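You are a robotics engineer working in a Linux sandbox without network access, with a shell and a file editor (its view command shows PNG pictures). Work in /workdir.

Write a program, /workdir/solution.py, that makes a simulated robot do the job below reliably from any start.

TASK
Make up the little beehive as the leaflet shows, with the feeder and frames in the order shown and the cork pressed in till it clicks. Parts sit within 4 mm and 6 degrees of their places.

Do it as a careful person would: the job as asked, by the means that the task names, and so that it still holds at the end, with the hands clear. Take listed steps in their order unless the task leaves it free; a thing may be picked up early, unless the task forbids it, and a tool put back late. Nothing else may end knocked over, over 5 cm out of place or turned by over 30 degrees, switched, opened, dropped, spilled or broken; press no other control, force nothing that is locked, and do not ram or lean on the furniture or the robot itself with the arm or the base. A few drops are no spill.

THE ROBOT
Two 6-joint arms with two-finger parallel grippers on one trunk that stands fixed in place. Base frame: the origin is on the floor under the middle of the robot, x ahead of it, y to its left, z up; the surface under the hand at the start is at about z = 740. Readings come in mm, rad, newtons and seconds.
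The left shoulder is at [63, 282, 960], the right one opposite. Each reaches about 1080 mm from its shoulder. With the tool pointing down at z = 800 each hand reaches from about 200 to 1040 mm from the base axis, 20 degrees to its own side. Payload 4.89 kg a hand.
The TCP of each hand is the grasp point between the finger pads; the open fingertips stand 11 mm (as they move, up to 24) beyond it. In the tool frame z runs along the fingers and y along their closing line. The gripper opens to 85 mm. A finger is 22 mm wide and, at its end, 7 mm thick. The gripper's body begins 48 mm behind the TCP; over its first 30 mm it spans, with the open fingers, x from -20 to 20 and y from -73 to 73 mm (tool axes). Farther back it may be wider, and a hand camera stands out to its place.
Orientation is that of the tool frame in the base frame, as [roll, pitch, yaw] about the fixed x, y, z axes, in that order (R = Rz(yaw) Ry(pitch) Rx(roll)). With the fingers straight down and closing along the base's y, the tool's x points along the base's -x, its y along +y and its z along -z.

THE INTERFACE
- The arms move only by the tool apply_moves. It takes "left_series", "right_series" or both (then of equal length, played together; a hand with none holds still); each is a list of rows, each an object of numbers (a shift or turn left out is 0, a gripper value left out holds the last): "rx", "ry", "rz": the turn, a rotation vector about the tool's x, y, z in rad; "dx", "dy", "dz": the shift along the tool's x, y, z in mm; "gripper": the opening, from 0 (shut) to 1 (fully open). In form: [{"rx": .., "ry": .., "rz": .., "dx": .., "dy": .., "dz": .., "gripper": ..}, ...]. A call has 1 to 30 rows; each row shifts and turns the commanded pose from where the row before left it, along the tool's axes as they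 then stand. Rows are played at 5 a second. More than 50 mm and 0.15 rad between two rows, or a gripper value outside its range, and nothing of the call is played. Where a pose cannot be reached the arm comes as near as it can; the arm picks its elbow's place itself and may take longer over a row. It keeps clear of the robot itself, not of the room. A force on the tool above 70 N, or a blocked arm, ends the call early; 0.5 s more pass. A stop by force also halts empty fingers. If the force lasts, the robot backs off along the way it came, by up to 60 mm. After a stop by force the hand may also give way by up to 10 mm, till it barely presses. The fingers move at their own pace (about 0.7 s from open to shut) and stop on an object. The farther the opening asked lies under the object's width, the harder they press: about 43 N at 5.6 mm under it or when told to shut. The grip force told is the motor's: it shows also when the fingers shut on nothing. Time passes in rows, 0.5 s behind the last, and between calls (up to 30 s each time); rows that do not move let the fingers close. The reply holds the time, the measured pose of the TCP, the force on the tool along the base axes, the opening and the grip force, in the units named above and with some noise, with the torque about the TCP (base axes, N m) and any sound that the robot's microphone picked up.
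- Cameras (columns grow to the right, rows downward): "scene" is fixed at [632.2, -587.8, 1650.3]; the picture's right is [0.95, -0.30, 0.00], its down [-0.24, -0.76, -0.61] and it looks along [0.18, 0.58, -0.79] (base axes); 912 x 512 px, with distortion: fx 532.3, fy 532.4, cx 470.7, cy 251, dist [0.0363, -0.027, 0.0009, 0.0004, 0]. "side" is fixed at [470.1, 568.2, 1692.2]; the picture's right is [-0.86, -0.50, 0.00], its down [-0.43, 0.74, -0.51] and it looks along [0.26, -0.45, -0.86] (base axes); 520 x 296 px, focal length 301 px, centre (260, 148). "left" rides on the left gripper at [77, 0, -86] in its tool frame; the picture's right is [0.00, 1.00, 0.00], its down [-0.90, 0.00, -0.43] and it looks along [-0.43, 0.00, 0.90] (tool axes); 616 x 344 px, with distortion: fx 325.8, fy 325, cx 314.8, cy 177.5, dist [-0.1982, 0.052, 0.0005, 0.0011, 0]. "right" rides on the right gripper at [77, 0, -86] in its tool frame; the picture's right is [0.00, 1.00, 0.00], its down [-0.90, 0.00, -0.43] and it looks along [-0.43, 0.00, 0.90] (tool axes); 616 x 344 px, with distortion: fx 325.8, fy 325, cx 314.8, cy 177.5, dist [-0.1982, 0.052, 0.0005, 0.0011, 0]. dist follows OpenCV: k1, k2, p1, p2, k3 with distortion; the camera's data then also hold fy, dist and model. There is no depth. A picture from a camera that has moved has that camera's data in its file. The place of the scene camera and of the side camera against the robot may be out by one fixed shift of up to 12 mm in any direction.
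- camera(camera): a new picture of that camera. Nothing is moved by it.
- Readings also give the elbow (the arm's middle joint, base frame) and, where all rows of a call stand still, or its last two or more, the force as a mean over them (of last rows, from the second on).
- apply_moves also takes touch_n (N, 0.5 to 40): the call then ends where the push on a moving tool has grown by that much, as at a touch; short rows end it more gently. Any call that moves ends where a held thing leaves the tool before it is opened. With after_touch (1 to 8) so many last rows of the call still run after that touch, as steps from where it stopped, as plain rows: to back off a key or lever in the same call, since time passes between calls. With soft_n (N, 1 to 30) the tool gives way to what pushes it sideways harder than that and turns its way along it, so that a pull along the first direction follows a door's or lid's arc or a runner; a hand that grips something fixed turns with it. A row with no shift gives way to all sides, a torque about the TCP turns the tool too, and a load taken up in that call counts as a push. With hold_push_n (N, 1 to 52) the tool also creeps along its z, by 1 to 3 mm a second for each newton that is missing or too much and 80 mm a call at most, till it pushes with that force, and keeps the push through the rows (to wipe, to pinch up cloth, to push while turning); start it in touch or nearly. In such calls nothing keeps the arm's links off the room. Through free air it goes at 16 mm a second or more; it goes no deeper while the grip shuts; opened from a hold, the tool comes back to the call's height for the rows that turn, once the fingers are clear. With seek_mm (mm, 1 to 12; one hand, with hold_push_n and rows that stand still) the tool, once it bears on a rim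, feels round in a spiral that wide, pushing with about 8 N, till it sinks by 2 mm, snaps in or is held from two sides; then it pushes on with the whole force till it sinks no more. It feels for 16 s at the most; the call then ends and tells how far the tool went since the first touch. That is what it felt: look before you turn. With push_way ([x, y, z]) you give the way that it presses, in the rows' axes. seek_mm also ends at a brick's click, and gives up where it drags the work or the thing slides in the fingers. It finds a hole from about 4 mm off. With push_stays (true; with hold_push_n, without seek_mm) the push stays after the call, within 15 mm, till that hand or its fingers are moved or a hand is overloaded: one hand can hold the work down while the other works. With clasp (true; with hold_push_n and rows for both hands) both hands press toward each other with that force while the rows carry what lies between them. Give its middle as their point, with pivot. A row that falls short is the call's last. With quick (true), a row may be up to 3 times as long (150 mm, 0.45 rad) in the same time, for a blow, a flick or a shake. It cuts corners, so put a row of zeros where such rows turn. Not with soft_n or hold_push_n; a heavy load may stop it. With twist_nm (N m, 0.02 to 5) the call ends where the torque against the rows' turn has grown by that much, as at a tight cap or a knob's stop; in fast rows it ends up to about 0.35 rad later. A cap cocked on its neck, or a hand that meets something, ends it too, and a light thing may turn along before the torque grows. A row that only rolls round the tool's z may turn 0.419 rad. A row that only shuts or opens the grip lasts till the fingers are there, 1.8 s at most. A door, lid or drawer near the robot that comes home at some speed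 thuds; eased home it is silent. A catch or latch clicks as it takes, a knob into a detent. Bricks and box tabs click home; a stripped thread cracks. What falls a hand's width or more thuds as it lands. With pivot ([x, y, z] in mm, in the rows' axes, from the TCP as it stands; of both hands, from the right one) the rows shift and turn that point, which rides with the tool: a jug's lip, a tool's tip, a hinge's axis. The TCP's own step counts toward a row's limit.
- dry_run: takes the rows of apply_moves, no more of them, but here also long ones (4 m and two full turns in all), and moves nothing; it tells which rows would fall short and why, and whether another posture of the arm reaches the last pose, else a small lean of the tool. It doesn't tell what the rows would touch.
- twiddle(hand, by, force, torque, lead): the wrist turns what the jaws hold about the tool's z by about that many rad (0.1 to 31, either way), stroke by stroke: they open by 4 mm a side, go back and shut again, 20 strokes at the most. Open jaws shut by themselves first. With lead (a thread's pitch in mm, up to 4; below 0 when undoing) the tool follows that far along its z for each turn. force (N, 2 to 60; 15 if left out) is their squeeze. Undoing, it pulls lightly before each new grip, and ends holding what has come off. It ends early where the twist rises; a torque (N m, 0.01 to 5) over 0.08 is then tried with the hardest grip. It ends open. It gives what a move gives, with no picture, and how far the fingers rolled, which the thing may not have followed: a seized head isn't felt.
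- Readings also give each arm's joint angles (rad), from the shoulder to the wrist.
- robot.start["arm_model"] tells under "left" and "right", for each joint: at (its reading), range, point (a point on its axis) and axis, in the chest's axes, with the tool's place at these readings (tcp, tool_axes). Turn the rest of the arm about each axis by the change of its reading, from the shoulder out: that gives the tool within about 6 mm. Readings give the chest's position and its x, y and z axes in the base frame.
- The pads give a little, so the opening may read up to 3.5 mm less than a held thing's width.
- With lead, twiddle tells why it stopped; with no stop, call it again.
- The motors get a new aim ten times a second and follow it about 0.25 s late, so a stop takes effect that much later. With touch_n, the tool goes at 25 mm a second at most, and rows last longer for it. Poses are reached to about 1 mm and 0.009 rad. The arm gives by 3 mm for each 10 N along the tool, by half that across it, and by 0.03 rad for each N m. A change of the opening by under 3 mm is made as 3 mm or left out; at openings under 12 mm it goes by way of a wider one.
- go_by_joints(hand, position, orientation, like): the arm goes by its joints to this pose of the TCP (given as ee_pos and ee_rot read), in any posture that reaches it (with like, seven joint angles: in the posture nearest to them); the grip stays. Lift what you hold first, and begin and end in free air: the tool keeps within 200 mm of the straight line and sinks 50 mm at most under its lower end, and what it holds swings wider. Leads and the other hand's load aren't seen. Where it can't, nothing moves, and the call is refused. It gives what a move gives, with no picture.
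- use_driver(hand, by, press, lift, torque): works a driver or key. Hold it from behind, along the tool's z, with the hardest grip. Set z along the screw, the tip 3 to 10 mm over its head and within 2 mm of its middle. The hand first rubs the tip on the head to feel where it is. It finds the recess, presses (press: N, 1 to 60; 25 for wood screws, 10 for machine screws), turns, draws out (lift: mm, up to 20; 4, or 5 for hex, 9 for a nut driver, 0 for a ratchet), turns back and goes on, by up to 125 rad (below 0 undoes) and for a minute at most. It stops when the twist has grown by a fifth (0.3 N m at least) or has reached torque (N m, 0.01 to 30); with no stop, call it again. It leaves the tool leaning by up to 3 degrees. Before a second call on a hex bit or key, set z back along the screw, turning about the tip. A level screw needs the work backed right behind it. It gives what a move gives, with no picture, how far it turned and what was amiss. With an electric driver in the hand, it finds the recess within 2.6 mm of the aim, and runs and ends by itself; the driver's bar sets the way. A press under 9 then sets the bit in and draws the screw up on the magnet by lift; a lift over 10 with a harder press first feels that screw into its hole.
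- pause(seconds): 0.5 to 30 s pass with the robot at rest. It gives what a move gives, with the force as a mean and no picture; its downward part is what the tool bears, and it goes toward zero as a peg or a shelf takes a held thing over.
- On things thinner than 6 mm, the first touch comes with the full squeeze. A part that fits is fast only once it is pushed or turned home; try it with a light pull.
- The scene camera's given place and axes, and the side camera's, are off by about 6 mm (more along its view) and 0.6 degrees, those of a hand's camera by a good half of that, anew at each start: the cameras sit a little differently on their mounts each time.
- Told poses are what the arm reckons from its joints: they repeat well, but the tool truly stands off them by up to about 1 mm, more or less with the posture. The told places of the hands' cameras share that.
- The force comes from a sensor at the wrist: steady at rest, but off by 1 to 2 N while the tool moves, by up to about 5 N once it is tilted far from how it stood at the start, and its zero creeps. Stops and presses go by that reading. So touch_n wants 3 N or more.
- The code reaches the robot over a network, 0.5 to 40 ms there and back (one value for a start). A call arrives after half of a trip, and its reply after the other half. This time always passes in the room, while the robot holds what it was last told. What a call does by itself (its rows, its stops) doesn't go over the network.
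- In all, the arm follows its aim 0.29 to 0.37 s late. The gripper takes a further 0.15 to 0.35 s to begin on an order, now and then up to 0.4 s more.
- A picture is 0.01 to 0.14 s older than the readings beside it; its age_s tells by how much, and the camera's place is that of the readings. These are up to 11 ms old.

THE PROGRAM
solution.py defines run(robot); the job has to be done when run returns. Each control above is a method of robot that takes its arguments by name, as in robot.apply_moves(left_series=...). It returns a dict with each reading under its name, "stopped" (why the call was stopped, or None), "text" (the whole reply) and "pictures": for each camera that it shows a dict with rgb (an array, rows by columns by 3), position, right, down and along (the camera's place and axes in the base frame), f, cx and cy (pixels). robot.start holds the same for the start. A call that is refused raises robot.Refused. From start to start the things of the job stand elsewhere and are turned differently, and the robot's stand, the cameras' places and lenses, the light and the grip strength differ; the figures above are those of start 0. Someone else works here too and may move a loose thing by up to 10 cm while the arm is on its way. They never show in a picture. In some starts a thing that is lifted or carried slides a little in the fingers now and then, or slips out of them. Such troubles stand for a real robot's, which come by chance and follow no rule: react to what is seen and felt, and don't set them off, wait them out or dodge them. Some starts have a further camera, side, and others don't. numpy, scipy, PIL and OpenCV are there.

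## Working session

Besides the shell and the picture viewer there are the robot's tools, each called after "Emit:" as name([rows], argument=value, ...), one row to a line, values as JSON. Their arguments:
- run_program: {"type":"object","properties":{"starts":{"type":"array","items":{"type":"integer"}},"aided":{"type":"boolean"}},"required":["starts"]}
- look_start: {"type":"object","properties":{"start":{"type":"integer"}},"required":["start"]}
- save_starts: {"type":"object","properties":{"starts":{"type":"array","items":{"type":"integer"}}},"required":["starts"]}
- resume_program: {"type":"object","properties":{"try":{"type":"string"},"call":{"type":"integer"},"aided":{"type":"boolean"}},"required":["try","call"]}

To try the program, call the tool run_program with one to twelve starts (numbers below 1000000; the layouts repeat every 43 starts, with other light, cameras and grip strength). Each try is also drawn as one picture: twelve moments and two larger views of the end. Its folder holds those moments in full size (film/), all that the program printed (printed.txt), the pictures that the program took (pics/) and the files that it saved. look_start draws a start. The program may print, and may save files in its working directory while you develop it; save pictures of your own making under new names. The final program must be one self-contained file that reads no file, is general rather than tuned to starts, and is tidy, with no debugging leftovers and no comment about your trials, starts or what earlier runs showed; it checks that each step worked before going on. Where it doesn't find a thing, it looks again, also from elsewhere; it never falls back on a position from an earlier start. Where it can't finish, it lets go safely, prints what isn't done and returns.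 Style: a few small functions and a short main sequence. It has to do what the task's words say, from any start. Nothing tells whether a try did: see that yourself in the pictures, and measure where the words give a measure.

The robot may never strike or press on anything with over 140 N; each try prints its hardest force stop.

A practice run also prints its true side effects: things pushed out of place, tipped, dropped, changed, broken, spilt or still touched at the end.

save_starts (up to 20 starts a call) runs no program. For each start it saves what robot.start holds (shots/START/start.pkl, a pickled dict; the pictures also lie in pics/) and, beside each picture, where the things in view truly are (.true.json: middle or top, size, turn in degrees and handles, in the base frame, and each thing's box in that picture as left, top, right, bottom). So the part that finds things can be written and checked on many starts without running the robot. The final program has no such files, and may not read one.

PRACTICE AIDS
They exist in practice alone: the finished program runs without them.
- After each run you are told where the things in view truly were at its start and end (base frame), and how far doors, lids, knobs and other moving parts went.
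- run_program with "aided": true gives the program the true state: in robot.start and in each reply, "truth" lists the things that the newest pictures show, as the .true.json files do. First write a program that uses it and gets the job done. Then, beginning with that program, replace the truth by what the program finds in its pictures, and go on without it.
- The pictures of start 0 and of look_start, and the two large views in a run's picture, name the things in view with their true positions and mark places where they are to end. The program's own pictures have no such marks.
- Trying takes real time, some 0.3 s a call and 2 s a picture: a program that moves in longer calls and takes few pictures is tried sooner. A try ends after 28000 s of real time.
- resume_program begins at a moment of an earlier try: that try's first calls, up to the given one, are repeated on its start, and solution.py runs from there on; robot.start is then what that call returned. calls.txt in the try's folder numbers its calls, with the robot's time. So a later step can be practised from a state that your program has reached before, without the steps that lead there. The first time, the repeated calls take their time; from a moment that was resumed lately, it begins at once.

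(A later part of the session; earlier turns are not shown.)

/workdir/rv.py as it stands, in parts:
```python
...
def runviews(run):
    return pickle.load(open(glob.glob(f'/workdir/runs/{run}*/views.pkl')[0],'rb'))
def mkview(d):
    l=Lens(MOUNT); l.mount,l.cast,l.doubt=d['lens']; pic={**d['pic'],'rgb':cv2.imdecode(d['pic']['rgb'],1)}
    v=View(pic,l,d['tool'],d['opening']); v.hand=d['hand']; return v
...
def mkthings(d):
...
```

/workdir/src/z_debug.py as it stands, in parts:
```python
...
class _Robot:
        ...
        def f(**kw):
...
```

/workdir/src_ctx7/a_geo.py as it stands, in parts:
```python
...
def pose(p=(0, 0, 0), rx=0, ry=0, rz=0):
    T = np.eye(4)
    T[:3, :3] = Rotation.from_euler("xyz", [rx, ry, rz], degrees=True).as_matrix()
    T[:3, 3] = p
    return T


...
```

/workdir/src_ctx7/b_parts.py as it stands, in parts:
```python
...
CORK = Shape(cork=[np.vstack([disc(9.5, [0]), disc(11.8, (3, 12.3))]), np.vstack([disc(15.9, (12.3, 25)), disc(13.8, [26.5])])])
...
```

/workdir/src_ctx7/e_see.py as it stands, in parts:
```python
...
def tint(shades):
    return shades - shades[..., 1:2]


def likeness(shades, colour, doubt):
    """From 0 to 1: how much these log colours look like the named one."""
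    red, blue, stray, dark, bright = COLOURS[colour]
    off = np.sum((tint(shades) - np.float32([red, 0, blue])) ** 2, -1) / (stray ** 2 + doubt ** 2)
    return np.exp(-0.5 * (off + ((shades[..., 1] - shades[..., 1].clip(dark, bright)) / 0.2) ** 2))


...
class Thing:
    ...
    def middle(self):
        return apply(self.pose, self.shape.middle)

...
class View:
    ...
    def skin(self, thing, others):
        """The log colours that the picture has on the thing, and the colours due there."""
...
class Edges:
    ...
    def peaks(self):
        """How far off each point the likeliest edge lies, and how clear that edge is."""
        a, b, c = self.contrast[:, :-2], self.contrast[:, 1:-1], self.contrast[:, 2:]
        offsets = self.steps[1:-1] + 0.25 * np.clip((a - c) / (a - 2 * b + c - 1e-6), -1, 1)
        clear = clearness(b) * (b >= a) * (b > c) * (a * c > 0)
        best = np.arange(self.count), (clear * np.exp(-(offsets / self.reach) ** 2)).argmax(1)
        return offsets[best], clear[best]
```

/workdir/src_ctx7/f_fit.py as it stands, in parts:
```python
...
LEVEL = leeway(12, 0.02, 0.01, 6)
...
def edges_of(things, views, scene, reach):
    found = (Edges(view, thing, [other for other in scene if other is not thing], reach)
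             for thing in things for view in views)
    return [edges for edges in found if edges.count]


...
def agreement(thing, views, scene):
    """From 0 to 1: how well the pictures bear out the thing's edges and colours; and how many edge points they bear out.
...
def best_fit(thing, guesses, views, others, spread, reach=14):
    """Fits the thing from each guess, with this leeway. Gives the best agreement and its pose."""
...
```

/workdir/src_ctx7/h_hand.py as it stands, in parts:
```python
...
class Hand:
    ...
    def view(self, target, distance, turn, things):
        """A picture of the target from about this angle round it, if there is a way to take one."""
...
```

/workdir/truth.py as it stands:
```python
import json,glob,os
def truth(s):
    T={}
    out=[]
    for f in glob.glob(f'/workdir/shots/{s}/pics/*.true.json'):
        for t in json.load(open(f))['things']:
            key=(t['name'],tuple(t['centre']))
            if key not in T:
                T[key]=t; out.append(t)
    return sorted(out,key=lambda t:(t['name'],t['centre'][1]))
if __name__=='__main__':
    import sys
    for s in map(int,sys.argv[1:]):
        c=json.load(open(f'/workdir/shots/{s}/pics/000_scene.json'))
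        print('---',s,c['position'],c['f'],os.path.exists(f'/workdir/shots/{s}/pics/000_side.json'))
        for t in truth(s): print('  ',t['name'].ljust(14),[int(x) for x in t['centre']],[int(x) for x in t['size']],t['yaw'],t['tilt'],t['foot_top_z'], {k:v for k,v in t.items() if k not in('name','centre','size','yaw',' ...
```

```bash
cd /workdir; grep -E "PICK|STUCK|VERIFY|HUNT|hunted|inspect|DRY|left the tool| down|HEARD" runs/027_start137/log.txt | cut -c1-200; echo; grep -E "PICK crown|STUCK|VERIFY crown|HUNT|hunted|refind crown" runs/027_start149/log.txt | cut -c1-200; cat t41.py
```

```text
[52 100s 166r] PICK entrance bar right final  cost 2.0 lean 0 hold [ 40.    0.   26.9 180.    0.    0. ] lift [ 0.  0. 24.]
[67 125s 198r]   stop right row 6 : the held thing left the tool; the commanded pose is now the measured one  [786.8, -11.4, 843.9] [0.8, -0.4, -0.3] 0.0
[67 125s 198r] STUCK the arm was stopped on its way score 0.77 in ['seat', 'hover', 'carry', 'travel']
[97 160s 249r] HUNT entrance bar [789. -52. 824.] views from 23
[135 232s 341r]  inspect entrance bar [29, 30, 31] 0.82 err[ 0.3 -0.4  0. ] y-0.5 t0.0/0 up [-0.  0.  1.]
[135 232s 341r]  hunted entrance bar [794. -40. 748.] err[ 0.3 -0.4  0. ] y-0.5 t0.0/0
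[137 239s 352r] PICK entrance bar left final  cost 2.1 lean 0 hold [ 40.    0.   26.9 180.    0.    0. ] lift [ 0.  0. 24.]
[164 285s 424r]  down [ 0.4 -0.1  0.2 -0.1  0.2 -0.2]
[176 307s 457r] VERIFY entrance bar True 0.83 [-0.8  0.5 -0.   0.   0.  -0.3] err[ 2.3  0.4 -0. ] y0.3 t0.0/0
[176 307s 460r] PICK body left final  cost 0.3 lean 0 hold [ -0.   75.  107.4   0.  180.    0. ] lift [ 0.  0. 24.]
[203 356s 542r]  down [ 0.7 -0.5  0.4 -0.2 -0.1  0.1]
[215 377s 574r] VERIFY body True 0.75 [-0.4  0.2 -0.  -0.  -0.  -0.1] err[ 0.2 -0.3  0.4] y-0.5 t0.0/0
[215 377s 575r] PICK feeder left final  cost 3.3 lean 0 hold [   0.    14.    13.2 -127.3 -127.3   -0. ] lift [  0.   0. 112.]
[239 424s 659r]  down [ 0.1 -0.2  0.2 -0.3 -0.  -0.1]
[253 450s 697r] VERIFY feeder True 0.79 [-0.7 -0.3  0.  -0.  -0.   0. ] err[0.4 0.1 0.4] y-0.6 t0.0/0
[253 450s 698r] PICK brood frame left final  cost 1.2 lean 0 hold [   0.    14.    13.2 -127.3 -127.3   -0. ] lift [  0.   0. 112.]
[280 500s 784r]  down [-0.   0.2  2.   0.1  0.1  0.1]
[292 518s 814r] VERIFY brood frame True 0.81 [-0.2 -0.   0.  -0.  -0.   0.1] err[ 0.6 -0.2  0.4] y-0.4 t0.0/0
[292 518s 814r] PICK brood frame left final  cost 2.4 lean 0 hold [   0.    14.    13.2 -127.3 -127.3   -0. ] lift [  0.   0. 112.]
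[319 568s 899r]  down [ 0.2 -0.2  0.3  0.   0.3 -0.1]
[333 593s 936r] VERIFY brood frame True 0.81 [-0.1 -0.3  0.   0.   0.  -0. ] err[0.4 0.5 0.5] y-0.5 t0.0/0
[333 593s 938r] PICK honey frame left final  cost 2.9 lean 0 hold [   0.    14.    13.2 -127.3 -127.3   -0. ] lift [  0.   0. 112.]
[360 645s 1033r]  down [ 0.2 -0.1  2.1 -0.1 -0.1  0. ]
[374 671s 1069r] VERIFY honey frame True 0.82 [-0.2 -0.4  0.  -0.   0.   0. ] err[0.7 0.  0.5] y-0.5 t0.1/0
[374 671s 1070r] PICK honey frame left final  cost 2.3 lean 0 hold [   0.    14.    13.2 -127.3 -127.3   -0. ] lift [  0.   0. 112.]
[401 722s 1146r]  down [ 0.2  0.2  0.2 -0.1  0.1 -0.1]
[413 739s 1174r] VERIFY honey frame True 0.82 [ 0.3  0.2  0.   0.  -0.  -0.1] err[ 0.3 -0.5  0.6] y-0.6 t0.1/0
[415 746s 1182r] PICK crown board right final  cost 0.7 lean 0 hold [ -0.    0.   29.9   0.  180.    0. ] lift [ 0.  0. 24.]
[442 792s 1258r]  down [ 0.1 -0.3 -0.1 -0.2  0.4 -0.3]
[461 827s 1319r] VERIFY crown board True 0.84 [ 1.2 -0.3 -0.  -0.   0.   0.3] err[-0.   0.3  0.5] y0.4 t0.1/0
[461 827s 1322r] PICK cork right final  cost 1.1 lean 0 hold [   0.    -0.    37.9 -155.9   90.     0. ] lift [ 0.  0. 24.]
[476 859s 1368r]   stop right row 13 : the held thing left the tool; the commanded pose is now the measured one HEARD thud [808.4, -140.4, 977.4] [0.2, 0.0, -1.2] 0.0
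[476 859s 1368r] STUCK the arm was stopped on its way score 0.5 in ['seat', 'hover', 'carry', 'travel']
[506 894s 1418r] HUNT cork [ 808. -141.  953.] views from 132
[541 976s 1543r]  inspect cork [138, 139, 140] 0.64 err[-0.3  0.   0.2] y29.6 t180.0/180 up [ 0. -0. -1.]
[541 976s 1543r]  hunted cork [ 870. -134.  753.] err[-0.3  0.   0.2] y29.6 t180.0/180
[541 976s 1545r] PICK cork right aside rough cost 21.1 lean 30 hold [  0.    9.7  -3.6  23.5 -23.5  87.8] lift [ 0.  0. 24.]
[568 1032s 1639r]  down [-0.1  1.4  0.2  0.  -0.  -0.1]
[586 1070s 1683r]  inspect cork [146, 147] 0.72 err[ 0.8 -0.2 -0.2] y-1.1 t90.0/90 up [-0.  1. -0.]
[586 1070s 1684r] PICK cork left aside rough cost 19.9 lean 45 hold [ -10.5   10.5   13.2  -41.8  100.8 -100.8] lift [ 0.  0. 24.]
[592 1088s 1708r] STUCK the cork was not where it had been score 0.25 in ['advance', 'carry_out', 'approach', 'refind']
[620 1119s 1761r] HUNT cork [517.  79. 756.] views from 158
[655 1201s 1892r]  inspect cork [164, 165] 0.73 err[ 0.9 -0.2 -0.2] y-86.7 t90.0/90 up [-1. -0. -0.]
[655 1201s 1892r]  hunted cork [517.  79. 756.] err[ 0.9 -0.2 -0.2] y-86.7 t90.0/90
[655 1201s 1893r] PICK cork left aside rough cost 19.0 lean 15 hold [-13.9  -0.    9.5   0.   75.    0. ] lift [ 0.  0. 24.]
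[682 1258s 1989r]  down [-1.9  0.2  0.2  0.1 -0.4  0. ]
[700 1296s 2049r]  inspect cork [171, 172, 173] 0.73 err[ 1.1  0.1 -0.2] y-30.9 t90.0/90 up [-1.  0.  0.]
[700 1296s 2050r] PICK cork left aside rough cost 8.6 lean 45 hold [-13.7  -0.   27.    0.  135.    0. ] lift [ 0.  0. 24.]
[715 1325s 2094r]   stop left row 10 : the held thing left the tool; the commanded pose is now the measured one  [546.3, 135.7, 799.3] [-1.2, 0.4, -0.9] 0.0
[715 1325s 2094r] STUCK the arm was stopped on its way score 0.67 in ['carry_out', 'set_aside', 'carry', 'travel']
[745 1359s 2149r] HUNT cork [541. 129. 783.] views from 185
[785 1448s 2280r]  inspect cork [191, 192, 193] 0.75 err[1.  0.6 0.6] y78.2 t67.6/68 up [-0.91 -0.16  0.38]
[785 1448s 2280r]  hunted cork [549.  95. 756.] err[1.  0.6 0.6] y78.2 t67.6/68
[785 1448s 2280r] PICK cork right aside rough cost 10.9 lean 24 hold [-16.2   4.4  23.  148.4 -19.5  85.7] lift [ 0.  0. 24.]
[804 1489s 2351r]   DRY left hand would fall short: row 9, 10, 11, 12, 13 (row 9: the arm would meet the robot's body; short by 14.0 mm and 0.035 rad; another posture of the arm reaches the last pose)
[813 1502s 2376r]  down [ 0.2  0.2 -0.1  0.1  0.  -0.1]
[831 1536s 2426r]  inspect cork [199, 200] 0.8 err[ 0.3 -0.1  0.3] y-8.8 t0.0/0 up [0. 0. 1.]
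[831 1536s 2426r] PICK cork left final  cost 1.3 lean 12 hold [  0.    4.   39.7 121.  121.  -12.7] lift [ 0.  0. 24.]
[853 1579s 2501r]  down [ 0.2 -0.4  1.7 -0.4 -0.1 -0.2]
[862 1594s 2539r]    left  HEARD snap [615.3, -30.1, 958.3] [-4.4, 5.8, 35.7] 0.0
[870 1605s 2562r] VERIFY cork True 0.69 [ 0.1 -0.3  0.   0.   0.   0.2] err[1.  0.3 0.3] y-9.4 t0.1/0
[872 1615s 2578r] PICK roof right final  cost 0.4 lean 0 hold [ -0.    0.   91.3   0.  180.    0. ] lift [ 0.  0. 24.]
[901 1667s 2687r]  down [-0.4 -0.5 -0.2 -0.3  0.   0.1]
[921 1703s 2756r] VERIFY roof False 0.77 [ 0.9 -1.8  0.  -0.  -0.  -0. ] err[-0.   0.2  0. ] y0.4 t0.1/0
[923 1712s 2767r] PICK roof left final  cost 0.5 lean 0 hold [ -0.    0.   91.3   0.  180.    0. ] lift [ 0.  0. 48.]
[942 1745s 2828r]  down [ 0.5  0.1 -0.1  0.1 -0.   0.1]
[955 1769s 2867r] VERIFY roof True 0.77 [ 0.5 -0.  -0.  -0.  -0.  -0.2] err[ 0.2 -0.1  0. ] y0.3 t0.1/0

[333 626s 1041r] PICK crown board right final  cost 0.6 lean 0 hold [ -0.    0.   29.9   0.  180.    0. ] lift [ 0.  0. 24.]
[337 632s 1047r]  refind crown board [89] 0.82 moved 16.8 err[-0.2 -0.2  0.5] y-0.3 t0.0/0
[337 632s 1047r] STUCK the crown board had been moved score 0.82 in ['do_step', 'advance', 'carry_out', 'approach']
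[365 662s 1085r] HUNT crown board [ 565. -428.  752.] views from 98
[394 721s 1177r]  hunted crown board [ 565. -428.  751.] err[ 0.1 -0.4  0.5] y-0.4 t0.0/0
[394 721s 1177r] PICK crown board right final  cost 0.6 lean 0 hold [ -0.    0.   29.9 180.    0.    0. ] lift [ 0.  0. 24.]
[398 725s 1184r]  refind crown board [107] 0.83 moved 0.5 err[-0.1  0.1  0.5] y-0.3 t0.0/0
[400 732s 1192r]  refind crown board [108] 0.69 moved 90.3 err[0.  0.3 0.5] y0.1 t0.0/0
[400 732s 1192r] STUCK the crown board had been moved score 0.69 in ['do_step', 'advance', 'carry_out', 'approach']
[428 764s 1241r] HUNT crown board [ 540. -515.  752.] views from 117
[459 829s 1336r]  hunted crown board [ 540. -515.  752.] err[0.3 0.1 0.5] y0.1 t0.0/0
[459 829s 1336r] PICK crown board right final  cost 0.6 lean 0 hold [ -0.   -0.   29.9 -23.5 178.5   0. ] lift [ 0.  0. 24.]
[465 838s 1346r]  refind crown board [126] 0.83 moved 0.3 err[0.6 0.1 0.5] y0.0 t0.0/0
[467 845s 1354r]  refind crown board [127] 0.67 moved 0.4 err[ 0.8 -0.1  0.5] y0.2 t0.0/0
[507 914s 1486r] VERIFY crown board True 0.86 [ 0.7  0.4 -0.   0.  -0.  -0.4] err[ 0.2 -0.2  0.4] y0.0 t0.1/0
# panels 4-6 of the leaflet in each recorded run
from rv import *
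import os
ims=[];seen=set(map(int,os.environ.get('SKIP','').split()))
for p in sorted(glob.glob('runs/*/views.pkl'))[::-1]:
    s=int(p.split('start')[1].split('/')[0])
    if s%43 in seen or p[5:8]<'012': continue
    D=pickle.load(open(p,'rb'))
    if len(D)<14: continue
    T=[T for n,T,h in D[13]['things'] if n=='leaflet']
    if not T: continue
    T=T[0]; row=[]
    for (x0,x1),(s0,s1) in (((90,215),(.92,.58)),((-110,15),(.62,.28))):
        g=np.mgrid[s0:s1:90j,x0:x1:104j]; P=apply(T,np.stack([g[1],188*g[0],264*g[0]],-1)); best=None
        for d in D[:8]+D[8::1]:
            v=mkview({**d,'lens':D[13]['lens']}) if d['n']<8 else None
            if v is None: break
            px=v.project(P); q=sample(v.free,px).mean()**4*abs(np.cross(np.r_[px[0,-1]-px[0,0],0],np.r_[px[-1,0]-px[0,0],0])[2])
            if not best or q>best[0]: best=q,sample(np.exp(v.image)-25,px)
        row.append(best[1])
    im=np.hstack(row); im=cv2.resize((im*235/np.percentile(im,95)).clip(0,255).astype(np.uint8)[:,:,::-1],None,fx=1.25,fy=1.25,interpolation=cv2.INTER_CUBIC); cv2.putText(im,str(s%43),(2,108),0,.5,(255,0,0),2); ims.append(im); seen.add(s%43)
montage(ims,5); print(sorted(seen))
```

Emit:
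run_program(starts=[150,153,154,157,158,159,160,161], aided=true)

```text
start 150: the program ran to its end; ended at 986 s after 565 calls; force stops 0; side effects: none; picture: runs/028_start150/film.png
truly, at the start (base frame, mm): hive floor middle [618.0, 39.0, 766.0], turned -89.0 degrees; entrance bar middle [814.0, 77.0, 748.0], turned -101.0 degrees; hive body middle [561.0, 319.0, 797.0], turned -94.0 degrees; frame feeder middle [787.0, 301.0, 801.0], turned -88.0 degrees; honey frame middle [784.0, 389.0, 800.0], turned -88.0 degrees; brood frame middle [782.0, 433.0, 800.0], turned -88.0 degrees; brood frame middle [788.0, 257.0, 800.0], turned -88.0 degrees; honey frame middle [785.0, 345.0, 800.0], turned -88.0 degrees; crown board middle [566.0, -229.0, 751.0], turned -94.0 degrees; hive roof middle [789.0, -297.0, 782.0], turned -92.0 degrees; cork stopper middle [782.0, -99.0, 753.0], turned 120.0 degrees; frame holder middle [785.0, 345.0, 793.0], turned -88.0 degrees
truly, at the end (base frame, mm): hive floor middle [618.0, 39.0, 766.0], turned -89.0 degrees; entrance bar middle [559.0, 38.0, 772.0], turned -89.0 degrees; hive body middle [634.0, 39.0, 837.0], turned -89.0 degrees; frame feeder middle [633.0, 114.0, 844.0], turned -89.0 degrees; honey frame middle [633.0, 77.0, 843.0], turned -89.0 degrees; brood frame middle [635.0, 1.0, 843.0], turned -89.0 degrees; brood frame middle [634.0, 39.0, 843.0], turned -89.0 degrees; honey frame middle [635.0, -37.0, 843.0], turned -89.0 degrees; crown board middle [637.0, 41.0, 906.0], turned 91.0 degrees; hive roof middle [635.0, 39.0, 929.0], turned 91.0 degrees; cork stopper middle [637.0, 41.0, 919.0], turned -178.0 degrees
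GOOD worst crown 2.8 mm, turn 0
built 10 views 146 stucks 1 ['n board had been moved']

start 153: the program ran to its end; ended at 910 s after 501 calls; force stops 0; side effects: none; picture: runs/028_start153/film.png
truly, at the start (base frame, mm): hive floor middle [603.0, 21.0, 766.0], turned 14.0 degrees; entrance bar middle [809.0, -9.0, 748.0], turned -113.0 degrees; hive body middle [551.0, 325.0, 797.0], turned -90.0 degrees; frame feeder middle [765.0, 266.0, 801.0], turned -89.0 degrees; honey frame middle [764.0, 354.0, 800.0], turned -89.0 degrees; brood frame middle [764.0, 398.0, 800.0], turned -89.0 degrees; brood frame middle [765.0, 222.0, 800.0], turned -89.0 degrees; honey frame middle [765.0, 310.0, 800.0], turned -89.0 degrees; crown board middle [544.0, -314.0, 751.0], turned -93.0 degrees; hive roof middle [753.0, -312.0, 782.0], turned -89.0 degrees; cork stopper middle [836.0, 132.0, 753.0], turned 77.0 degrees; frame holder middle [765.0, 310.0, 793.0], turned -89.0 degrees
truly, at the end (base frame, mm): hive floor middle [603.0, 21.0, 766.0], turned 14.0 degrees; entrance bar middle [618.0, -36.0, 772.0], turned -166.0 degrees; hive body middle [599.0, 38.0, 837.0], turned -166.0 degrees; frame feeder middle [525.0, 20.0, 844.0], turned -166.0 degrees; honey frame middle [561.0, 29.0, 843.0], turned -166.0 degrees; brood frame middle [635.0, 47.0, 843.0], turned -166.0 degrees; brood frame middle [598.0, 38.0, 843.0], turned -166.0 degrees; honey frame middle [672.0, 56.0, 843.0], turned 14.0 degrees; crown board middle [600.0, 38.0, 906.0], turned -166.0 degrees; hive roof middle [599.0, 38.0, 929.0], turned -166.0 degrees; cork stopper middle [600.0, 38.0, 919.0], turned -147.0 degrees
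GOOD worst honey 1.4 mm, turn 0
built 10 views 128 stucks 0 []

start 154: the program ran to its end; ended at 831 s after 460 calls; force stops 0; side effects: none; picture: runs/028_start154/film.png
truly, at the start (base frame, mm): hive floor middle [680.0, -1.0, 766.0], turned 176.0 degrees; entrance bar middle [858.0, -1.0, 748.0], turned 101.0 degrees; hive body middle [609.0, 274.0, 797.0], turned -89.0 degrees; frame feeder middle [823.0, 219.0, 801.0], turned -89.0 degrees; honey frame middle [821.0, 306.0, 800.0], turned -89.0 degrees; brood frame middle [820.0, 350.0, 800.0], turned -89.0 degrees; brood frame middle [824.0, 175.0, 800.0], turned -89.0 degrees; honey frame middle [822.0, 263.0, 800.0], turned -89.0 degrees; crown board middle [655.0, -257.0, 751.0], turned -88.0 degrees; hive roof middle [860.0, -290.0, 782.0], turned -91.0 degrees; cork stopper middle [921.0, -84.0, 753.0], turned -100.0 degrees; frame holder middle [822.0, 263.0, 793.0], turned -89.0 degrees
truly, at the end (base frame, mm): hive floor middle [680.0, -1.0, 766.0], turned 176.0 degrees; entrance bar middle [685.0, 58.0, 772.0], turned -4.0 degrees; hive body middle [679.0, -18.0, 837.0], turned 176.0 degrees; frame feeder middle [755.0, -23.0, 844.0], turned 176.0 degrees; honey frame middle [716.0, -20.0, 843.0], turned -4.0 degrees; brood frame middle [642.0, -16.0, 843.0], turned 176.0 degrees; brood frame middle [679.0, -18.0, 843.0], turned 176.0 degrees; honey frame middle [603.0, -12.0, 843.0], turned -4.0 degrees; crown board middle [680.0, -18.0, 906.0], turned 176.0 degrees; hive roof middle [680.0, -18.0, 929.0], turned 176.0 degrees; cork stopper middle [680.0, -18.0, 919.0], turned -105.0 degrees
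GOOD worst brood 1.4 mm, turn 0
built 10 views 121 stucks 0 []

start 157: the program ran to its end; ended at 856 s after 461 calls; force stops 0; side effects: none; picture: runs/028_start157/film.png
truly, at the start (base frame, mm): hive floor middle [766.0, -110.0, 766.0], turned -92.0 degrees; entrance bar middle [943.0, -65.0, 748.0], turned -95.0 degrees; hive body middle [665.0, 174.0, 797.0], turned -82.0 degrees; frame feeder middle [888.0, 155.0, 801.0], turned -106.0 degrees; honey frame middle [912.0, 240.0, 800.0], turned -106.0 degrees; brood frame middle [924.0, 283.0, 800.0], turned -106.0 degrees; brood frame middle [876.0, 113.0, 800.0], turned -106.0 degrees; honey frame middle [900.0, 198.0, 800.0], turned -106.0 degrees; crown board middle [672.0, -404.0, 751.0], turned -93.0 degrees; hive roof middle [891.0, -473.0, 782.0], turned -94.0 degrees; cork stopper middle [923.0, -243.0, 753.0], turned 19.0 degrees
truly, at the end (base frame, mm): hive floor middle [766.0, -110.0, 766.0], turned -92.0 degrees; entrance bar middle [707.0, -108.0, 772.0], turned -92.0 degrees; hive body middle [783.0, -110.0, 837.0], turned -92.0 degrees; frame feeder middle [786.0, -34.0, 844.0], turned -92.0 degrees; honey frame middle [781.0, -186.0, 843.0], turned -92.0 degrees; brood frame middle [782.0, -148.0, 843.0], turned -92.0 degrees; brood frame middle [783.0, -110.0, 843.0], turned -92.0 degrees; honey frame middle [784.0, -72.0, 843.0], turned -92.0 degrees; crown board middle [784.0, -111.0, 906.0], turned 88.0 degrees; hive roof middle [784.0, -110.0, 929.0], turned 88.0 degrees
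GOOD worst roof 1.4 mm, turn 0
built 10 views 121 stucks 0 []

start 158: the program ran to its end; ended at 1064 s after 586 calls; force stops 0; side effects: none; picture: runs/028_start158/film.png
truly, at the start (base frame, mm): hive floor middle [662.0, -123.0, 766.0], turned 5.0 degrees; entrance bar middle [848.0, -134.0, 748.0], turned -80.0 degrees; hive body middle [628.0, 205.0, 797.0], turned -87.0 degrees; frame feeder middle [947.0, 141.0, 787.0], turned -5.0 degrees; honey frame middle [819.0, 267.0, 800.0], turned -87.0 degrees; brood frame middle [817.0, 311.0, 800.0], turned -87.0 degrees; brood frame middle [826.0, 135.0, 800.0], turned -87.0 degrees; honey frame middle [821.0, 223.0, 800.0], turned -87.0 degrees; crown board middle [620.0, -393.0, 751.0], turned -91.0 degrees; hive roof middle [829.0, -430.0, 782.0], turned -90.0 degrees; cork stopper middle [935.0, -12.0, 753.0], turned 30.0 degrees; frame holder middle [821.0, 223.0, 793.0], turned -87.0 degrees
truly, at the end (base frame, mm): hive floor middle [662.0, -123.0, 766.0], turned 5.0 degrees; entrance bar middle [666.0, -182.0, 772.0], turned -175.0 degrees; hive body middle [660.0, -106.0, 837.0], turned -175.0 degrees; frame feeder middle [585.0, -113.0, 844.0], turned 6.0 degrees; honey frame middle [622.0, -110.0, 843.0], turned 6.0 degrees; brood frame middle [698.0, -102.0, 843.0], turned 6.0 degrees; brood frame middle [659.0, -106.0, 843.0], turned -174.0 degrees; honey frame middle [735.0, -99.0, 843.0], turned -174.0 degrees; crown board middle [662.0, -106.0, 906.0], turned -175.0 degrees; hive roof middle [662.0, -106.0, 929.0], turned -174.0 degrees
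GOOD worst brood 1.6 mm, turn 1
built 10 views 148 stucks 1 ['was stopped on its way']

start 159: the program ran to its end; ended at 941 s after 509 calls; force stops 0; side effects: none; picture: runs/028_start159/film.png
truly, at the start (base frame, mm): hive floor middle [769.0, -42.0, 766.0], turned 92.0 degrees; entrance bar middle [925.0, -19.0, 748.0], turned -81.0 degrees; hive body middle [668.0, 227.0, 797.0], turned -91.0 degrees; frame feeder middle [879.0, 222.0, 801.0], turned -103.0 degrees; honey frame middle [899.0, 308.0, 800.0], turned -103.0 degrees; brood frame middle [909.0, 351.0, 800.0], turned -103.0 degrees; brood frame middle [869.0, 179.0, 800.0], turned -103.0 degrees; honey frame middle [889.0, 265.0, 800.0], turned -103.0 degrees; crown board middle [679.0, -425.0, 751.0], turned -96.0 degrees; hive roof middle [900.0, -382.0, 782.0], turned -88.0 degrees; cork stopper middle [985.0, -107.0, 753.0], turned 20.0 degrees; frame holder middle [889.0, 265.0, 793.0], turned -103.0 degrees
truly, at the end (base frame, mm): hive floor middle [769.0, -42.0, 766.0], turned 92.0 degrees; entrance bar middle [829.0, -39.0, 772.0], turned -88.0 degrees; hive body middle [752.0, -43.0, 837.0], turned -88.0 degrees; frame feeder middle [754.0, -118.0, 844.0], turned -88.0 degrees; honey frame middle [749.0, 33.0, 843.0], turned -88.0 degrees; brood frame middle [750.0, -5.0, 843.0], turned -88.0 degrees; brood frame middle [752.0, -43.0, 843.0], turned -88.0 degrees; honey frame middle [752.0, -80.0, 843.0], turned -88.0 degrees; crown board middle [753.0, -44.0, 906.0], turned 92.0 degrees; hive roof middle [753.0, -44.0, 929.0], turned -88.0 degrees; cork stopper middle [753.0, -44.0, 919.0], turned 57.0 degrees
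GOOD worst honey 1.7 mm, turn 0
built 10 views 129 stucks 0 []

start 160: the program ran to its end; ended at 2832 s after 1257 calls; force stops 0; side effects: none; picture: runs/028_start160/film.png
truly, at the start (base frame, mm): hive floor middle [618.0, -75.0, 766.0], turned -94.0 degrees; entrance bar middle [778.0, -108.0, 748.0], turned -100.0 degrees; hive body middle [557.0, 214.0, 797.0], turned -87.0 degrees; frame feeder middle [900.0, 149.0, 787.0], turned 175.0 degrees; honey frame middle [765.0, 254.0, 800.0], turned -96.0 degrees; brood frame middle [770.0, 297.0, 800.0], turned -96.0 degrees; brood frame middle [751.0, 123.0, 800.0], turned -96.0 degrees; honey frame middle [761.0, 210.0, 800.0], turned -96.0 degrees; crown board middle [568.0, -419.0, 751.0], turned -83.0 degrees; hive roof middle [801.0, -372.0, 782.0], turned -85.0 degrees; cork stopper middle [879.0, -25.0, 753.0], turned -116.0 degrees; frame holder middle [761.0, 210.0, 793.0], turned -96.0 degrees
truly, at the end (base frame, mm): hive floor middle [619.0, -75.0, 766.0], turned -94.0 degrees; entrance bar middle [559.0, -72.0, 772.0], turned -94.0 degrees; hive body middle [636.0, -75.0, 837.0], turned -94.0 degrees; frame feeder middle [642.0, 0.0, 844.0], turned -94.0 degrees; honey frame middle [639.0, -37.0, 843.0], turned -94.0 degrees; brood frame middle [633.0, -113.0, 843.0], turned -94.0 degrees; brood frame middle [636.0, -75.0, 843.0], turned -94.0 degrees; honey frame middle [631.0, -152.0, 843.0], turned -94.0 degrees; crown board middle [637.0, -76.0, 906.0], turned -94.0 degrees; hive roof middle [801.0, -372.0, 782.0], turned -85.0 degrees; cork stopper middle [792.0, -41.0, 756.0], turned -84.0 degrees; hive leaflet middle [1035.0, -80.0, 873.0], turned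 -88.0 degrees; frame holder middle [761.0, 210.0, 793.0], turned -96.0 degrees
^^^^^^^
AssertionError: ABORT

BAD worst roof 369.4 mm, turn 9
built 8 views 315 stucks 12 ['was stopped on its way', 'the cork was not found', 'the cork was not found', 'the cork was not found', 'the cork was not found']

start 161: the program ran to its end; ended at 1007 s after 547 calls; force stops 0; side effects: none; picture: runs/028_start161/film.png
truly, at the start (base frame, mm): hive floor middle [636.0, -46.0, 766.0], turned -101.0 degrees; entrance bar middle [801.0, -74.0, 748.0], turned -88.0 degrees; hive body middle [574.0, 263.0, 797.0], turned 71.0 degrees; frame feeder middle [828.0, -30.0, 787.0], turned -1.0 degrees; honey frame middle [797.0, 325.0, 800.0], turned -89.0 degrees; brood frame middle [797.0, 369.0, 800.0], turned -89.0 degrees; brood frame middle [798.0, 193.0, 800.0], turned -89.0 degrees; honey frame middle [798.0, 281.0, 800.0], turned -89.0 degrees; crown board middle [563.0, -348.0, 751.0], turned -88.0 degrees; hive roof middle [784.0, -375.0, 782.0], turned -92.0 degrees; cork stopper middle [882.0, -68.0, 753.0], turned -35.0 degrees; frame holder middle [798.0, 281.0, 793.0], turned -89.0 degrees
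truly, at the end (base frame, mm): hive floor middle [636.0, -46.0, 766.0], turned -101.0 degrees; entrance bar middle [577.0, -35.0, 772.0], turned -101.0 degrees; hive body middle [653.0, -49.0, 837.0], turned 79.0 degrees; frame feeder middle [666.0, 26.0, 844.0], turned -101.0 degrees; honey frame middle [660.0, -12.0, 843.0], turned -101.0 degrees; brood frame middle [645.0, -86.0, 843.0], turned -101.0 degrees; brood frame middle [653.0, -49.0, 843.0], turned -101.0 degrees; honey frame middle [637.0, -123.0, 843.0], turned 79.0 degrees; crown board middle [654.0, -50.0, 906.0], turned 79.0 degrees; hive roof middle [652.0, -50.0, 929.0], turned 78.0 degrees; cork stopper middle [654.0, -50.0, 919.0], turned -81.0 degrees
GOOD worst crown 1.8 mm, turn 1
built 10 views 140 stucks 1 ['he cork had been moved']
```

```bash
cd /workdir; awk '/PICK cork/{f=1} f' runs/028_start160/log.txt | cut -c1-200 | head -70; cat rv.py
```

```text
[374 677s 1180r] PICK cork right final  cost 1.4 lean 12 hold [ -3.5  -2.   39.7 -43.6 162.6   4.6] lift [ 0.  0. 24.]
[378 693s 1200r]  refind cork [101] 0.85 moved 0.3 err[-0.1 -0.1  0.3] y-63.5 t0.0/0
[380 700s 1211r]  refind cork [102] 0.75 moved 0.3 err[-0.3 -0.4  0.3] y-63.6 t0.0/0
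[387 711s 1228r]  load [103] 0.75 d [ 0.1 -0.2 -0.   0.   0.   0.2] err[0.  0.4 0.8] y-63.8 t0.2/0 w 31.3
[389 714s 1235r]   stop right row 11 : the held thing left the tool; the commanded pose is now the measured one HEARD thud [813.6, -39.9, 979.4] [-0.2, 0.4, -0.2] 1.2
[389 714s 1235r] STUCK the arm was stopped on its way score 0.75 in ['seat', 'hover', 'carry', 'travel']
[393 724s 1249r] SURVEY
[419 750s 1293r]  spot cork 0.23 err[-2.8  0.1 -2.7] y81.7 t0.0/90
[419 750s 1293r] HUNT cork [817. -38. 953.] views from 112
[452 823s 1423r]  inspect cork [118, 119] 0.24 err[0.5 0.3 0.9] y-3.2 t91.9/90 up [-0.9  -0.44 -0.03]
[463 866s 1496r]  inspect cork [120, 121] 0.23 err[-1.  -0.7  4.9] y-46.1 t166.8/90 up [ 0.17 -0.15 -0.97]
[473 909s 1572r]  inspect cork [122, 123] 0.18 err[0.4 0.3 0.8] y4.7 t91.3/90 up [-0.96  0.27 -0.02]
[473 909s 1572r] STUCK the cork was not found score 0.18 in ['run', 'do_step', 'survey', 'hunt']
[475 918s 1583r] SURVEY
[501 945s 1627r]  spot cork 0.22 err[-1.8 -0.1 -2.7] y80.9 t0.0/90
[501 945s 1627r] HUNT cork [817. -38. 953.] views from 132
[532 1015s 1731r]  inspect cork [138] 0.34 err[-1.6  0.9  5.3] y68.5 t90.0/90 up [-1.  0. -0.]
[538 1048s 1790r]  inspect cork [139] 0.37 err[ 1.1 -0.3 -0.2] y-0.8 t90.0/90 up [-0. -1. -0.]
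[549 1092s 1863r]  inspect cork [140, 141] 0.32 err[ 0.7  0.3 -0.2] y48.6 t90.0/90 up [-1. -0.  0.]
[549 1092s 1863r] STUCK the cork was not found score 0.32 in ['run', 'do_step', 'survey', 'hunt']
[552 1111s 1883r] SURVEY
[578 1137s 1924r]  spot cork 0.23 err[-1.6  0.3 -2.7] y86.0 t0.0/90
[578 1137s 1924r] HUNT cork [817. -38. 953.] views from 150
[611 1210s 2033r]  inspect cork [156, 157] 0.26 err[0.6 0.3 0.8] y5.5 t91.8/90 up [-0.94  0.35 -0.03]
[621 1254s 2107r]  inspect cork [158, 159] 0.19 err[0.6 0.3 0.9] y-2.9 t92.2/90 up [-0.83 -0.56 -0.04]
[631 1297s 2182r]  inspect cork [160, 161] 0.26 err[0.6 0.3 1. ] y-28.3 t92.3/90 up [-1.   -0.07 -0.04]
[631 1297s 2182r] STUCK the cork was not found score 0.26 in ['run', 'do_step', 'survey', 'hunt']
[634 1315s 2206r] SURVEY
[660 1341s 2246r]  spot cork 0.25 err[-2.1  0.1 -2.7] y83.8 t0.0/90
[660 1341s 2246r] HUNT cork [817. -38. 953.] views from 170
[692 1412s 2352r]  inspect cork [176, 177] 0.25 err[0.6 0.4 1. ] y-2.5 t92.0/90 up [-0.81 -0.58 -0.03]
[702 1456s 2428r]  inspect cork [178, 179] 0.25 err[0.4 0.3 1.1] y-10.8 t91.4/90 up [-0.99 -0.13 -0.02]
[712 1499s 2499r]  inspect cork [180, 181] 0.2 err[0.5 0.3 1. ] y-2.3 t91.4/90 up [ 0.86  0.51 -0.02]
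[712 1499s 2499r] STUCK the cork was not found score 0.2 in ['run', 'do_step', 'survey', 'hunt']
[714 1508s 2510r] SURVEY
[740 1535s 2548r]  spot cork 0.18 err[-1.7  0.  -2.7] y82.6 t0.0/90
[740 1535s 2548r] HUNT cork [817. -38. 953.] views from 190
[771 1607s 2646r]  inspect cork [196] 0.32 err[-1.4  0.8  5. ] y78.7 t90.0/90 up [-1.  0. -0.]
[777 1639s 2711r]  inspect cork [197] 0.23 err[0.4 0.3 1. ] y0.3 t91.0/90 up [ 0.08 -1.   -0.02]
[781 1668s 2769r]  inspect cork [198] 0.31 err[-1.1  2.1 -0.3] y75.5 t90.0/90 up [-1.  0.  0.]
[781 1668s 2769r] STUCK the cork was not found score 0.31 in ['run', 'do_step', 'survey', 'hunt']
[784 1684s 2795r] SURVEY
[810 1711s 2839r]  spot cork 0.22 err[-1.6  0.1 -2.7] y87.3 t0.0/90
[810 1711s 2839r] HUNT cork [817. -38. 953.] views from 207
[842 1782s 2959r]  inspect cork [213, 214] 0.2 err[0.4 0.3 0.9] y2.9 t91.2/90 up [-0.83  0.55 -0.02]
[852 1824s 3033r]  inspect cork [215, 216] 0.22 err[0.4 0.3 1.1] y-1.2 t90.9/90 up [-0.89 -0.46 -0.02]
[862 1867s 3111r]  inspect cork [217, 218] 0.2 err[0.4 0.2 1.2] y-3.3 t90.9/90 up [ 0.97  0.23 -0.02]
[862 1867s 3111r] STUCK the cork was not found score 0.2 in ['run', 'do_step', 'survey', 'hunt']
[865 1884s 3133r] SURVEY
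[891 1911s 3179r]  spot cork 0.25 err[-1.9  0.3 -2.7] y86.8 t0.0/90
[891 1911s 3179r] HUNT cork [817. -38. 953.] views from 227
[923 1982s 3303r]  inspect cork [233, 234] 0.27 err[0.5 0.4 1.1] y3.3 t92.4/90 up [-0.75  0.66 -0.04]
[933 2026s 3379r]  inspect cork [235, 236] 0.25 err[0.4 0.3 2.4] y-1.2 t174.4/90 up [-0.06 -0.08 -1.  ]
[944 2071s 3443r]  inspect cork [237, 238] 0.25 err[-0.9 -1.   5. ] y49.4 t164.2/90 up [ 0.06  0.27 -0.96]
[944 2071s 3443r] STUCK the cork was not found score 0.25 in ['run', 'do_step', 'survey', 'hunt']
[946 2080s 3454r] SURVEY
[972 2108s 3496r]  spot cork 0.2 err[-1.4  0.2 -2.7] y82.7 t0.0/90
[972 2108s 3496r] HUNT cork [817. -38. 953.] views from 247
[1003 2178s 3602r]  inspect cork [253] 0.37 err[-1.3  0.7  4.8] y62.2 t90.0/90 up [-1. -0.  0.]
[1009 2211s 3656r]  inspect cork [254] 0.31 err[-3.   1.3  8.7] y-37.9 t90.0/90 up [-1.  0.  0.]
[1016 2245s 3709r]  inspect cork [255] 0.38 err[-1.7  0.8  5.5] y50.9 t90.0/90 up [-1.  0. -0.]
[1016 2245s 3709r] STUCK the cork was not found score 0.38 in ['run', 'do_step', 'survey', 'hunt']
[1016 2245s 3709r] SURVEY
[1042 2274s 3761r]  spot cork 0.25 err[-1.5 -0.1 -2.7] y87.8 t0.0/90
[1042 2274s 3761r] HUNT cork [817. -38. 953.] views from 264
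[1074 2345s 3874r]  inspect cork [270, 271] 0.25 err[0.6 0.3 0.7] y-0.9 t91.1/90 up [ 0.88  0.48 -0.02]
[1085 2388s 3952r]  inspect cork [272, 273] 0.25 err[0.4 0.3 1.1] y3.9 t90.7/90 up [-0.98  0.21 -0.01]
[1095 2431s 4033r]  inspect cork [274, 275] 0.2 err[0.4 0.3 1.1] y4.0 t90.7/90 up [-0.98  0.2  -0.01]
[1095 2431s 4033r] STUCK the cork was not found score 0.2 in ['run', 'do_step', 'survey', 'hunt']
[1098 2449s 4059r] SURVEY
# rv.py RUNDIR scale cols n... : montage of recorded views with believed poses (state just before the view was used; 'a' suffix = state at next view)
from dev import *
SHN={'hive':FLOOR,'holder':HOLDER,'leaflet':LEAFLET,**{s.name:s.shape for s in STEPS}}
def runviews(run):
    return pickle.load(open(glob.glob(f'/workdir/runs/{run}*/views.pkl')[0],'rb'))
def mkview(d):
    l=Lens(MOUNT); l.mount,l.cast,l.doubt=d['lens']; pic={**d['pic'],'rgb':cv2.imdecode(d['pic']['rgb'],1)}
    v=View(pic,l,d['tool'],d['opening']); v.hand=d['hand']; return v
_H={}
def mkthings(d):
    out=[]
    for n,T,hold in d['things']:
        if n=='hive':
            k=tuple((m,U.tobytes()) for m,U in d['built'])
            if k not in _H:
                h=Hive(); h.pose=np.eye(4)
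                for m,U in d["built"]: h.add(Thing(m,SHN[m],shifted(U,UP*(d["built"][0][1][2,3]<23.5))))
                _H[k]=h
            t=copy(_H[k]); t.pose=T
        else:
            t=Thing(n,SHN[n],T); t.hold=hold
            if hold is not None: t.leeway=SLID
        out.append(t)
    return out
if __name__=='__main__':
    D=runviews(sys.argv[1]); sc=float(sys.argv[2]); ims=[]
    for a in sys.argv[4:]:
        n=int(a.rstrip('ar')); d=D[n]; e=D[min(n+1,len(D)-1)] if 'a' in a else d
        th=mkthings(e)
        for t in th:
            if t.hold is not None and e['hand']==d['hand']: t.pose=d['tool']@inv(t.hold)
        im=draw(mkview(d),[] if 'r' in a else th,sc,'r' not in a); cv2.putText(im,f"{a} {d['hand']}",(5,20),0,.7,(0,255,255),2); ims.append(im)
    montage(ims,int(sys.argv[3]))
```

```bash
cd /workdir && python rv.py 028_start160 0.8 3 118r 119r 138r 112r 114r 116r
```

```text
(no output)
```

View /workdir/pics/a.png

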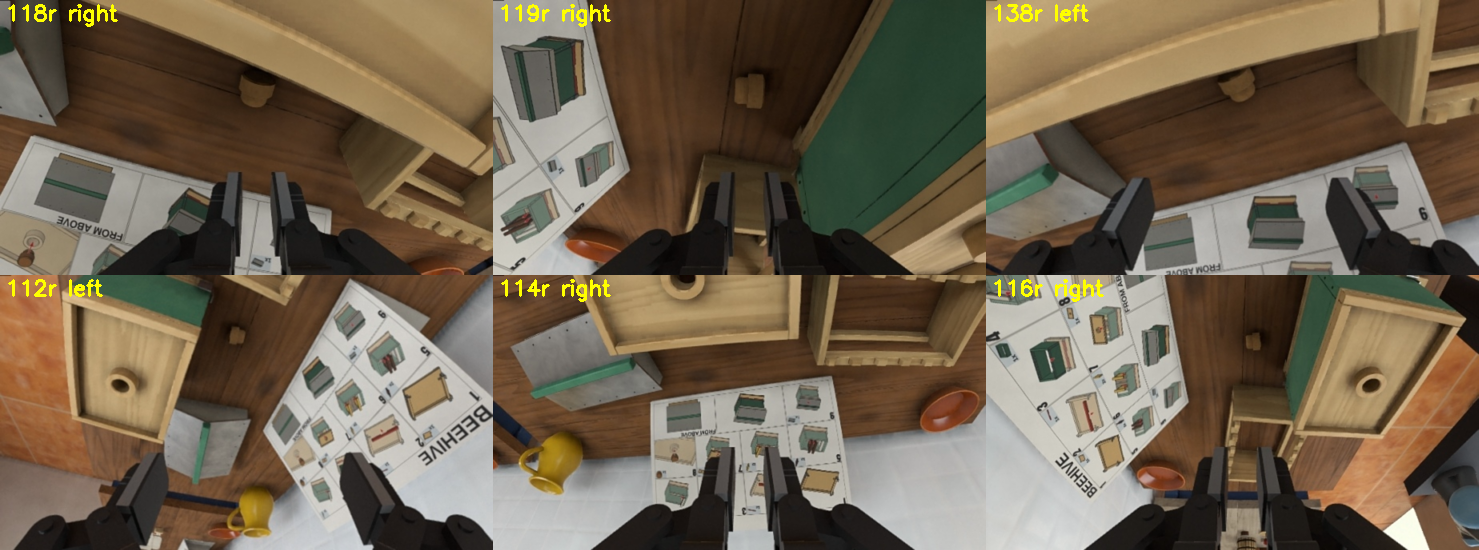

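```bash
cd /workdir && cat dev.py | head -50; cat > t42.py <<'E'
from rv import *
D=runviews('028_start160')
def parts(th,views,others):
    hits=[];sh=[]
    for e in edges_of([th],views,others,3):
        o,c=e.peaks(); hits.append(c*np.exp(-(o/1.3)**2)); s,cs=e.view.skin(th,others); sh.append(s)
        print('  view',e.count,hits[-1].mean().round(2),'n skin',len(s), np.median(tint(s),0).round(2) if len(s) else None, np.percentile(s[:,1],[10,50,90]).round(2) if len(s) else None, likeness(s,'cork',e.view.lens.doubt).mean().round(2))
for ns in ([118,119],[138],[139],[140,141],[156,157],[112,113,114,115,116,117],[101],[102]):
    T=mkthings(D[ns[0]]); ck=[t for t in T if t.name=='cork'][0]; oth=[t for t in T if t is not ck]; V=[mkview(D[n]) for n in ns]
    if ns[0]>110:
        ck.pose=pose((792,-41,756))@pose(rz=-84)@pose(rx=90)@pose(-CORK.middle); ck.hold=None
        best=max((best_fit(ck,[pose((792,-41,756))@pose(rz=a)@pose(ry=90)@pose(-CORK.middle)],V,oth,LEVEL) for a in range(0,360,30)),key=lambda f:f[0])
        if best[1] is None: continue
        ck.pose=best[1]
    print(ns,agreement(ck,V,oth),ck.pose[:3,2].round(2),ck.middle.round(1)); parts(ck,V,oth)
E
python t42.py
```

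```text
import pickle,sys,glob,time
for _f in sorted(glob.glob('/workdir/src/[a-y]_*.py')): exec(compile(open(_f).read(),_f,'exec'))
SH={'hive floor':(FLOOR,(0,-16.75,26)),'hive body':(BODY,(0,0,57.5)),'crown board':(CROWN,(0,0,11.5)),'hive roof':(ROOF,(0,0,42)),'entrance bar':(BAR,(0,0,8)),'cork stopper':(CORK,(0,0,13.3)),'honey frame':(HONEY,(0,0,-48.5)),'brood frame':(BROOD,(0,0,-48.5)),'frame feeder':(FEEDER,(0,0,-47.5)),'frame holder':(HOLDER,(0,0,53.5)),'hive leaflet':(LEAFLET,(0,96,132))}
RUN9=(0,2,5,9,12,19,26,27,36,38,41,60)
def true_things(truth):
    truth=[dict(t,name='hive leaflet') if 'leaflet' in t['name'] else t for t in truth]
    out=[]
    for t in truth:
        if t['name'] in SH:
            s,c=SH[t['name']]; T=pose(t['centre'],rz=t['yaw'])@pose(-np.array(c))
            if ('frame' not in t['name'] or 'holder' in t['name']) and abs(T[2,3]-740)<3: T[2,3]=740
            th=Thing(t['name'],s,T); th.t=t; out.append(th)
    return out
def load9(s):
    D=pickle.load(open(f'/workdir/runs/009_start{s}/views.pkl','rb'))
    lens={h:Lens(MOUNT) for h in SIDE}
    V=[View(d['pic'],lens[d['hand']],d['tool'],d['opening']) for d in D]
    for v,d in zip(V,D): v.rgb=d['pic']['rgb']; v.hand=d['hand']
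    return V,lens,list({(t['name'],tuple(t['centre'])):t for d in D for t in d['truth']}.values())
def draw(view,things,sc=2,mask=True):
    rgb=np.clip(np.exp(view.image)-25,0,255).astype(np.uint8)
    im=cv2.resize(rgb[:,:,::-1],None,fx=sc,fy=sc,interpolation=cv2.INTER_CUBIC)
    things=[t for t in things if t.pose is not None]
    for th in things:
        e=th.shape.seen_edges(apply(inv(th.pose),view.pose[:3,3])); P=apply(th.pose,e[:,0])
        P=P[view.shows(P,[o for o in things if o is not th])]
        for u in view.project(P): cv2.circle(im,tuple(((u+.5)*sc-.5).round().astype(int).tolist()),1 if sc>1.2 else 0,(255,0,255),-1)
    if mask:
        c,_=cv2.findContours(cv2.resize((view.free<.5).astype(np.uint8),None,fx=sc,fy=sc),cv2.RETR_LIST,cv2.CHAIN_APPROX_SIMPLE); cv2.drawContours(im,c,-1,(0,255,0),1)
    return im
def montage(ims,cols,path='/workdir/pics/a.png'):
    ims=list(ims)
    while len(ims)%cols: ims.append(ims[0]*0)
    cv2.imwrite(path,np.vstack([np.hstack(ims[k:k+cols]) for k in range(0,len(ims),cols)]))
def tw(T):
    x=untwist(T); return np.r_[x[:3],np.degrees(x[3:])].round(2)
np.set_printoptions(suppress=True,linewidth=200)
def load9c(s):
    V,lens,tr=load9(s); cal,ps=pickle.load(open('/workdir/cal9.pkl','rb'))[s]
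    for h in lens: lens[h].mount=cal[h]
    th=true_things(tr)
    for t in th:
        for n,T in ps:
            if n==t.name: t.pose=T
    return V,lens,th
from truth import truth
def layout(s):
    tr=truth(s)
    if not any(t['name']=='frame holder' for t in tr):
        b=[t for t in tr if t['name']=='brood frame']; c=np.mean([t['centre'] for t in b],0)
[118, 119] (np.float64(0.22436064261014668), np.float64(130.04409175275566)) [-0.99 -0.11 -0.  ] [792.4 -40.5 756. ]
  view 94 0.64 n skin 50 [ 0.28  0.   -0.41] [3.93 4.42 4.49] 0.08
  view 106 0.66 n skin 44 [ 0.28  0.   -0.39] [4.19 4.42 4.5 ] 0.09
[138] (np.float64(0.2981793220352181), np.float64(56.123355586801736)) [-1.  -0.1 -0. ] [792.8 -40.9 756. ]
  view 85 0.66 n skin 48 [ 0.28  0.   -0.4 ] [4.12 4.5  4.59] 0.15
[139] (np.float64(0.3416494801972377), np.float64(56.8899349913161)) [-1.   -0.09  0.  ] [793.  -41.3 756. ]
  view 88 0.65 n skin 52 [ 0.28  0.   -0.4 ] [4.16 4.53 4.6 ] 0.2
[140, 141] (np.float64(0.30576729744714026), np.float64(121.25056948844909)) [-0.99 -0.1  -0.  ] [792.7 -40.7 756. ]
  view 93 0.67 n skin 48 [ 0.28  0.   -0.39] [4.18 4.56 4.62] 0.26
  view 96 0.61 n skin 52 [ 0.28  0.   -0.39] [3.97 4.38 4.45] 0.06
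[156, 157] (np.float64(0.23926174404982004), np.float64(88.52355060803077)) [-1.   -0.09  0.  ] [792.6 -40.5 756. ]
  view 42 0.54 n skin 30 [ 0.28  0.   -0.38] [4.4  4.45 4.52] 0.12
  view 96 0.69 n skin 50 [ 0.28  0.   -0.38] [4.1  4.41 4.54] 0.08
[112, 113, 114, 115, 116, 117] (np.float64(0.2670863758108066), np.float64(335.74532091419945)) [-0.99 -0.11 -0.  ] [792.5 -40.6 756. ]
  view 95 0.66 n skin 46 [ 0.28  0.   -0.37] [4.33 4.5  4.55] 0.14
  view 94 0.67 n skin 44 [ 0.27  0.   -0.37] [4.29 4.51 4.56] 0.15
  view 96 0.63 n skin 52 [ 0.29  0.   -0.39] [3.92 4.42 4.49] 0.08
  view 104 0.8 n skin 48 [ 0.27  0.   -0.39] [4.28 4.44 4.51] 0.08
  view 95 0.7 n skin 48 [ 0.28  0.   -0.37] [4.17 4.44 4.51] 0.09
[101] (np.float64(0.7686270022160937), np.float64(71.70808087666441)) [-0. -0.  1.] [879.  -25.4 753.3]
  view 78 0.92 n skin 70 [ 0.26  0.   -0.35] [4.73 4.85 4.9 ] 0.73
[102] (np.float64(0.7200128219024111), np.float64(71.16490319459861)) [-0. -0.  1.] [878.9 -25.1 753.3]
  view 86 0.83 n skin 56 [ 0.26  0.   -0.37] [4.65 4.73 4.79] 0.71
```

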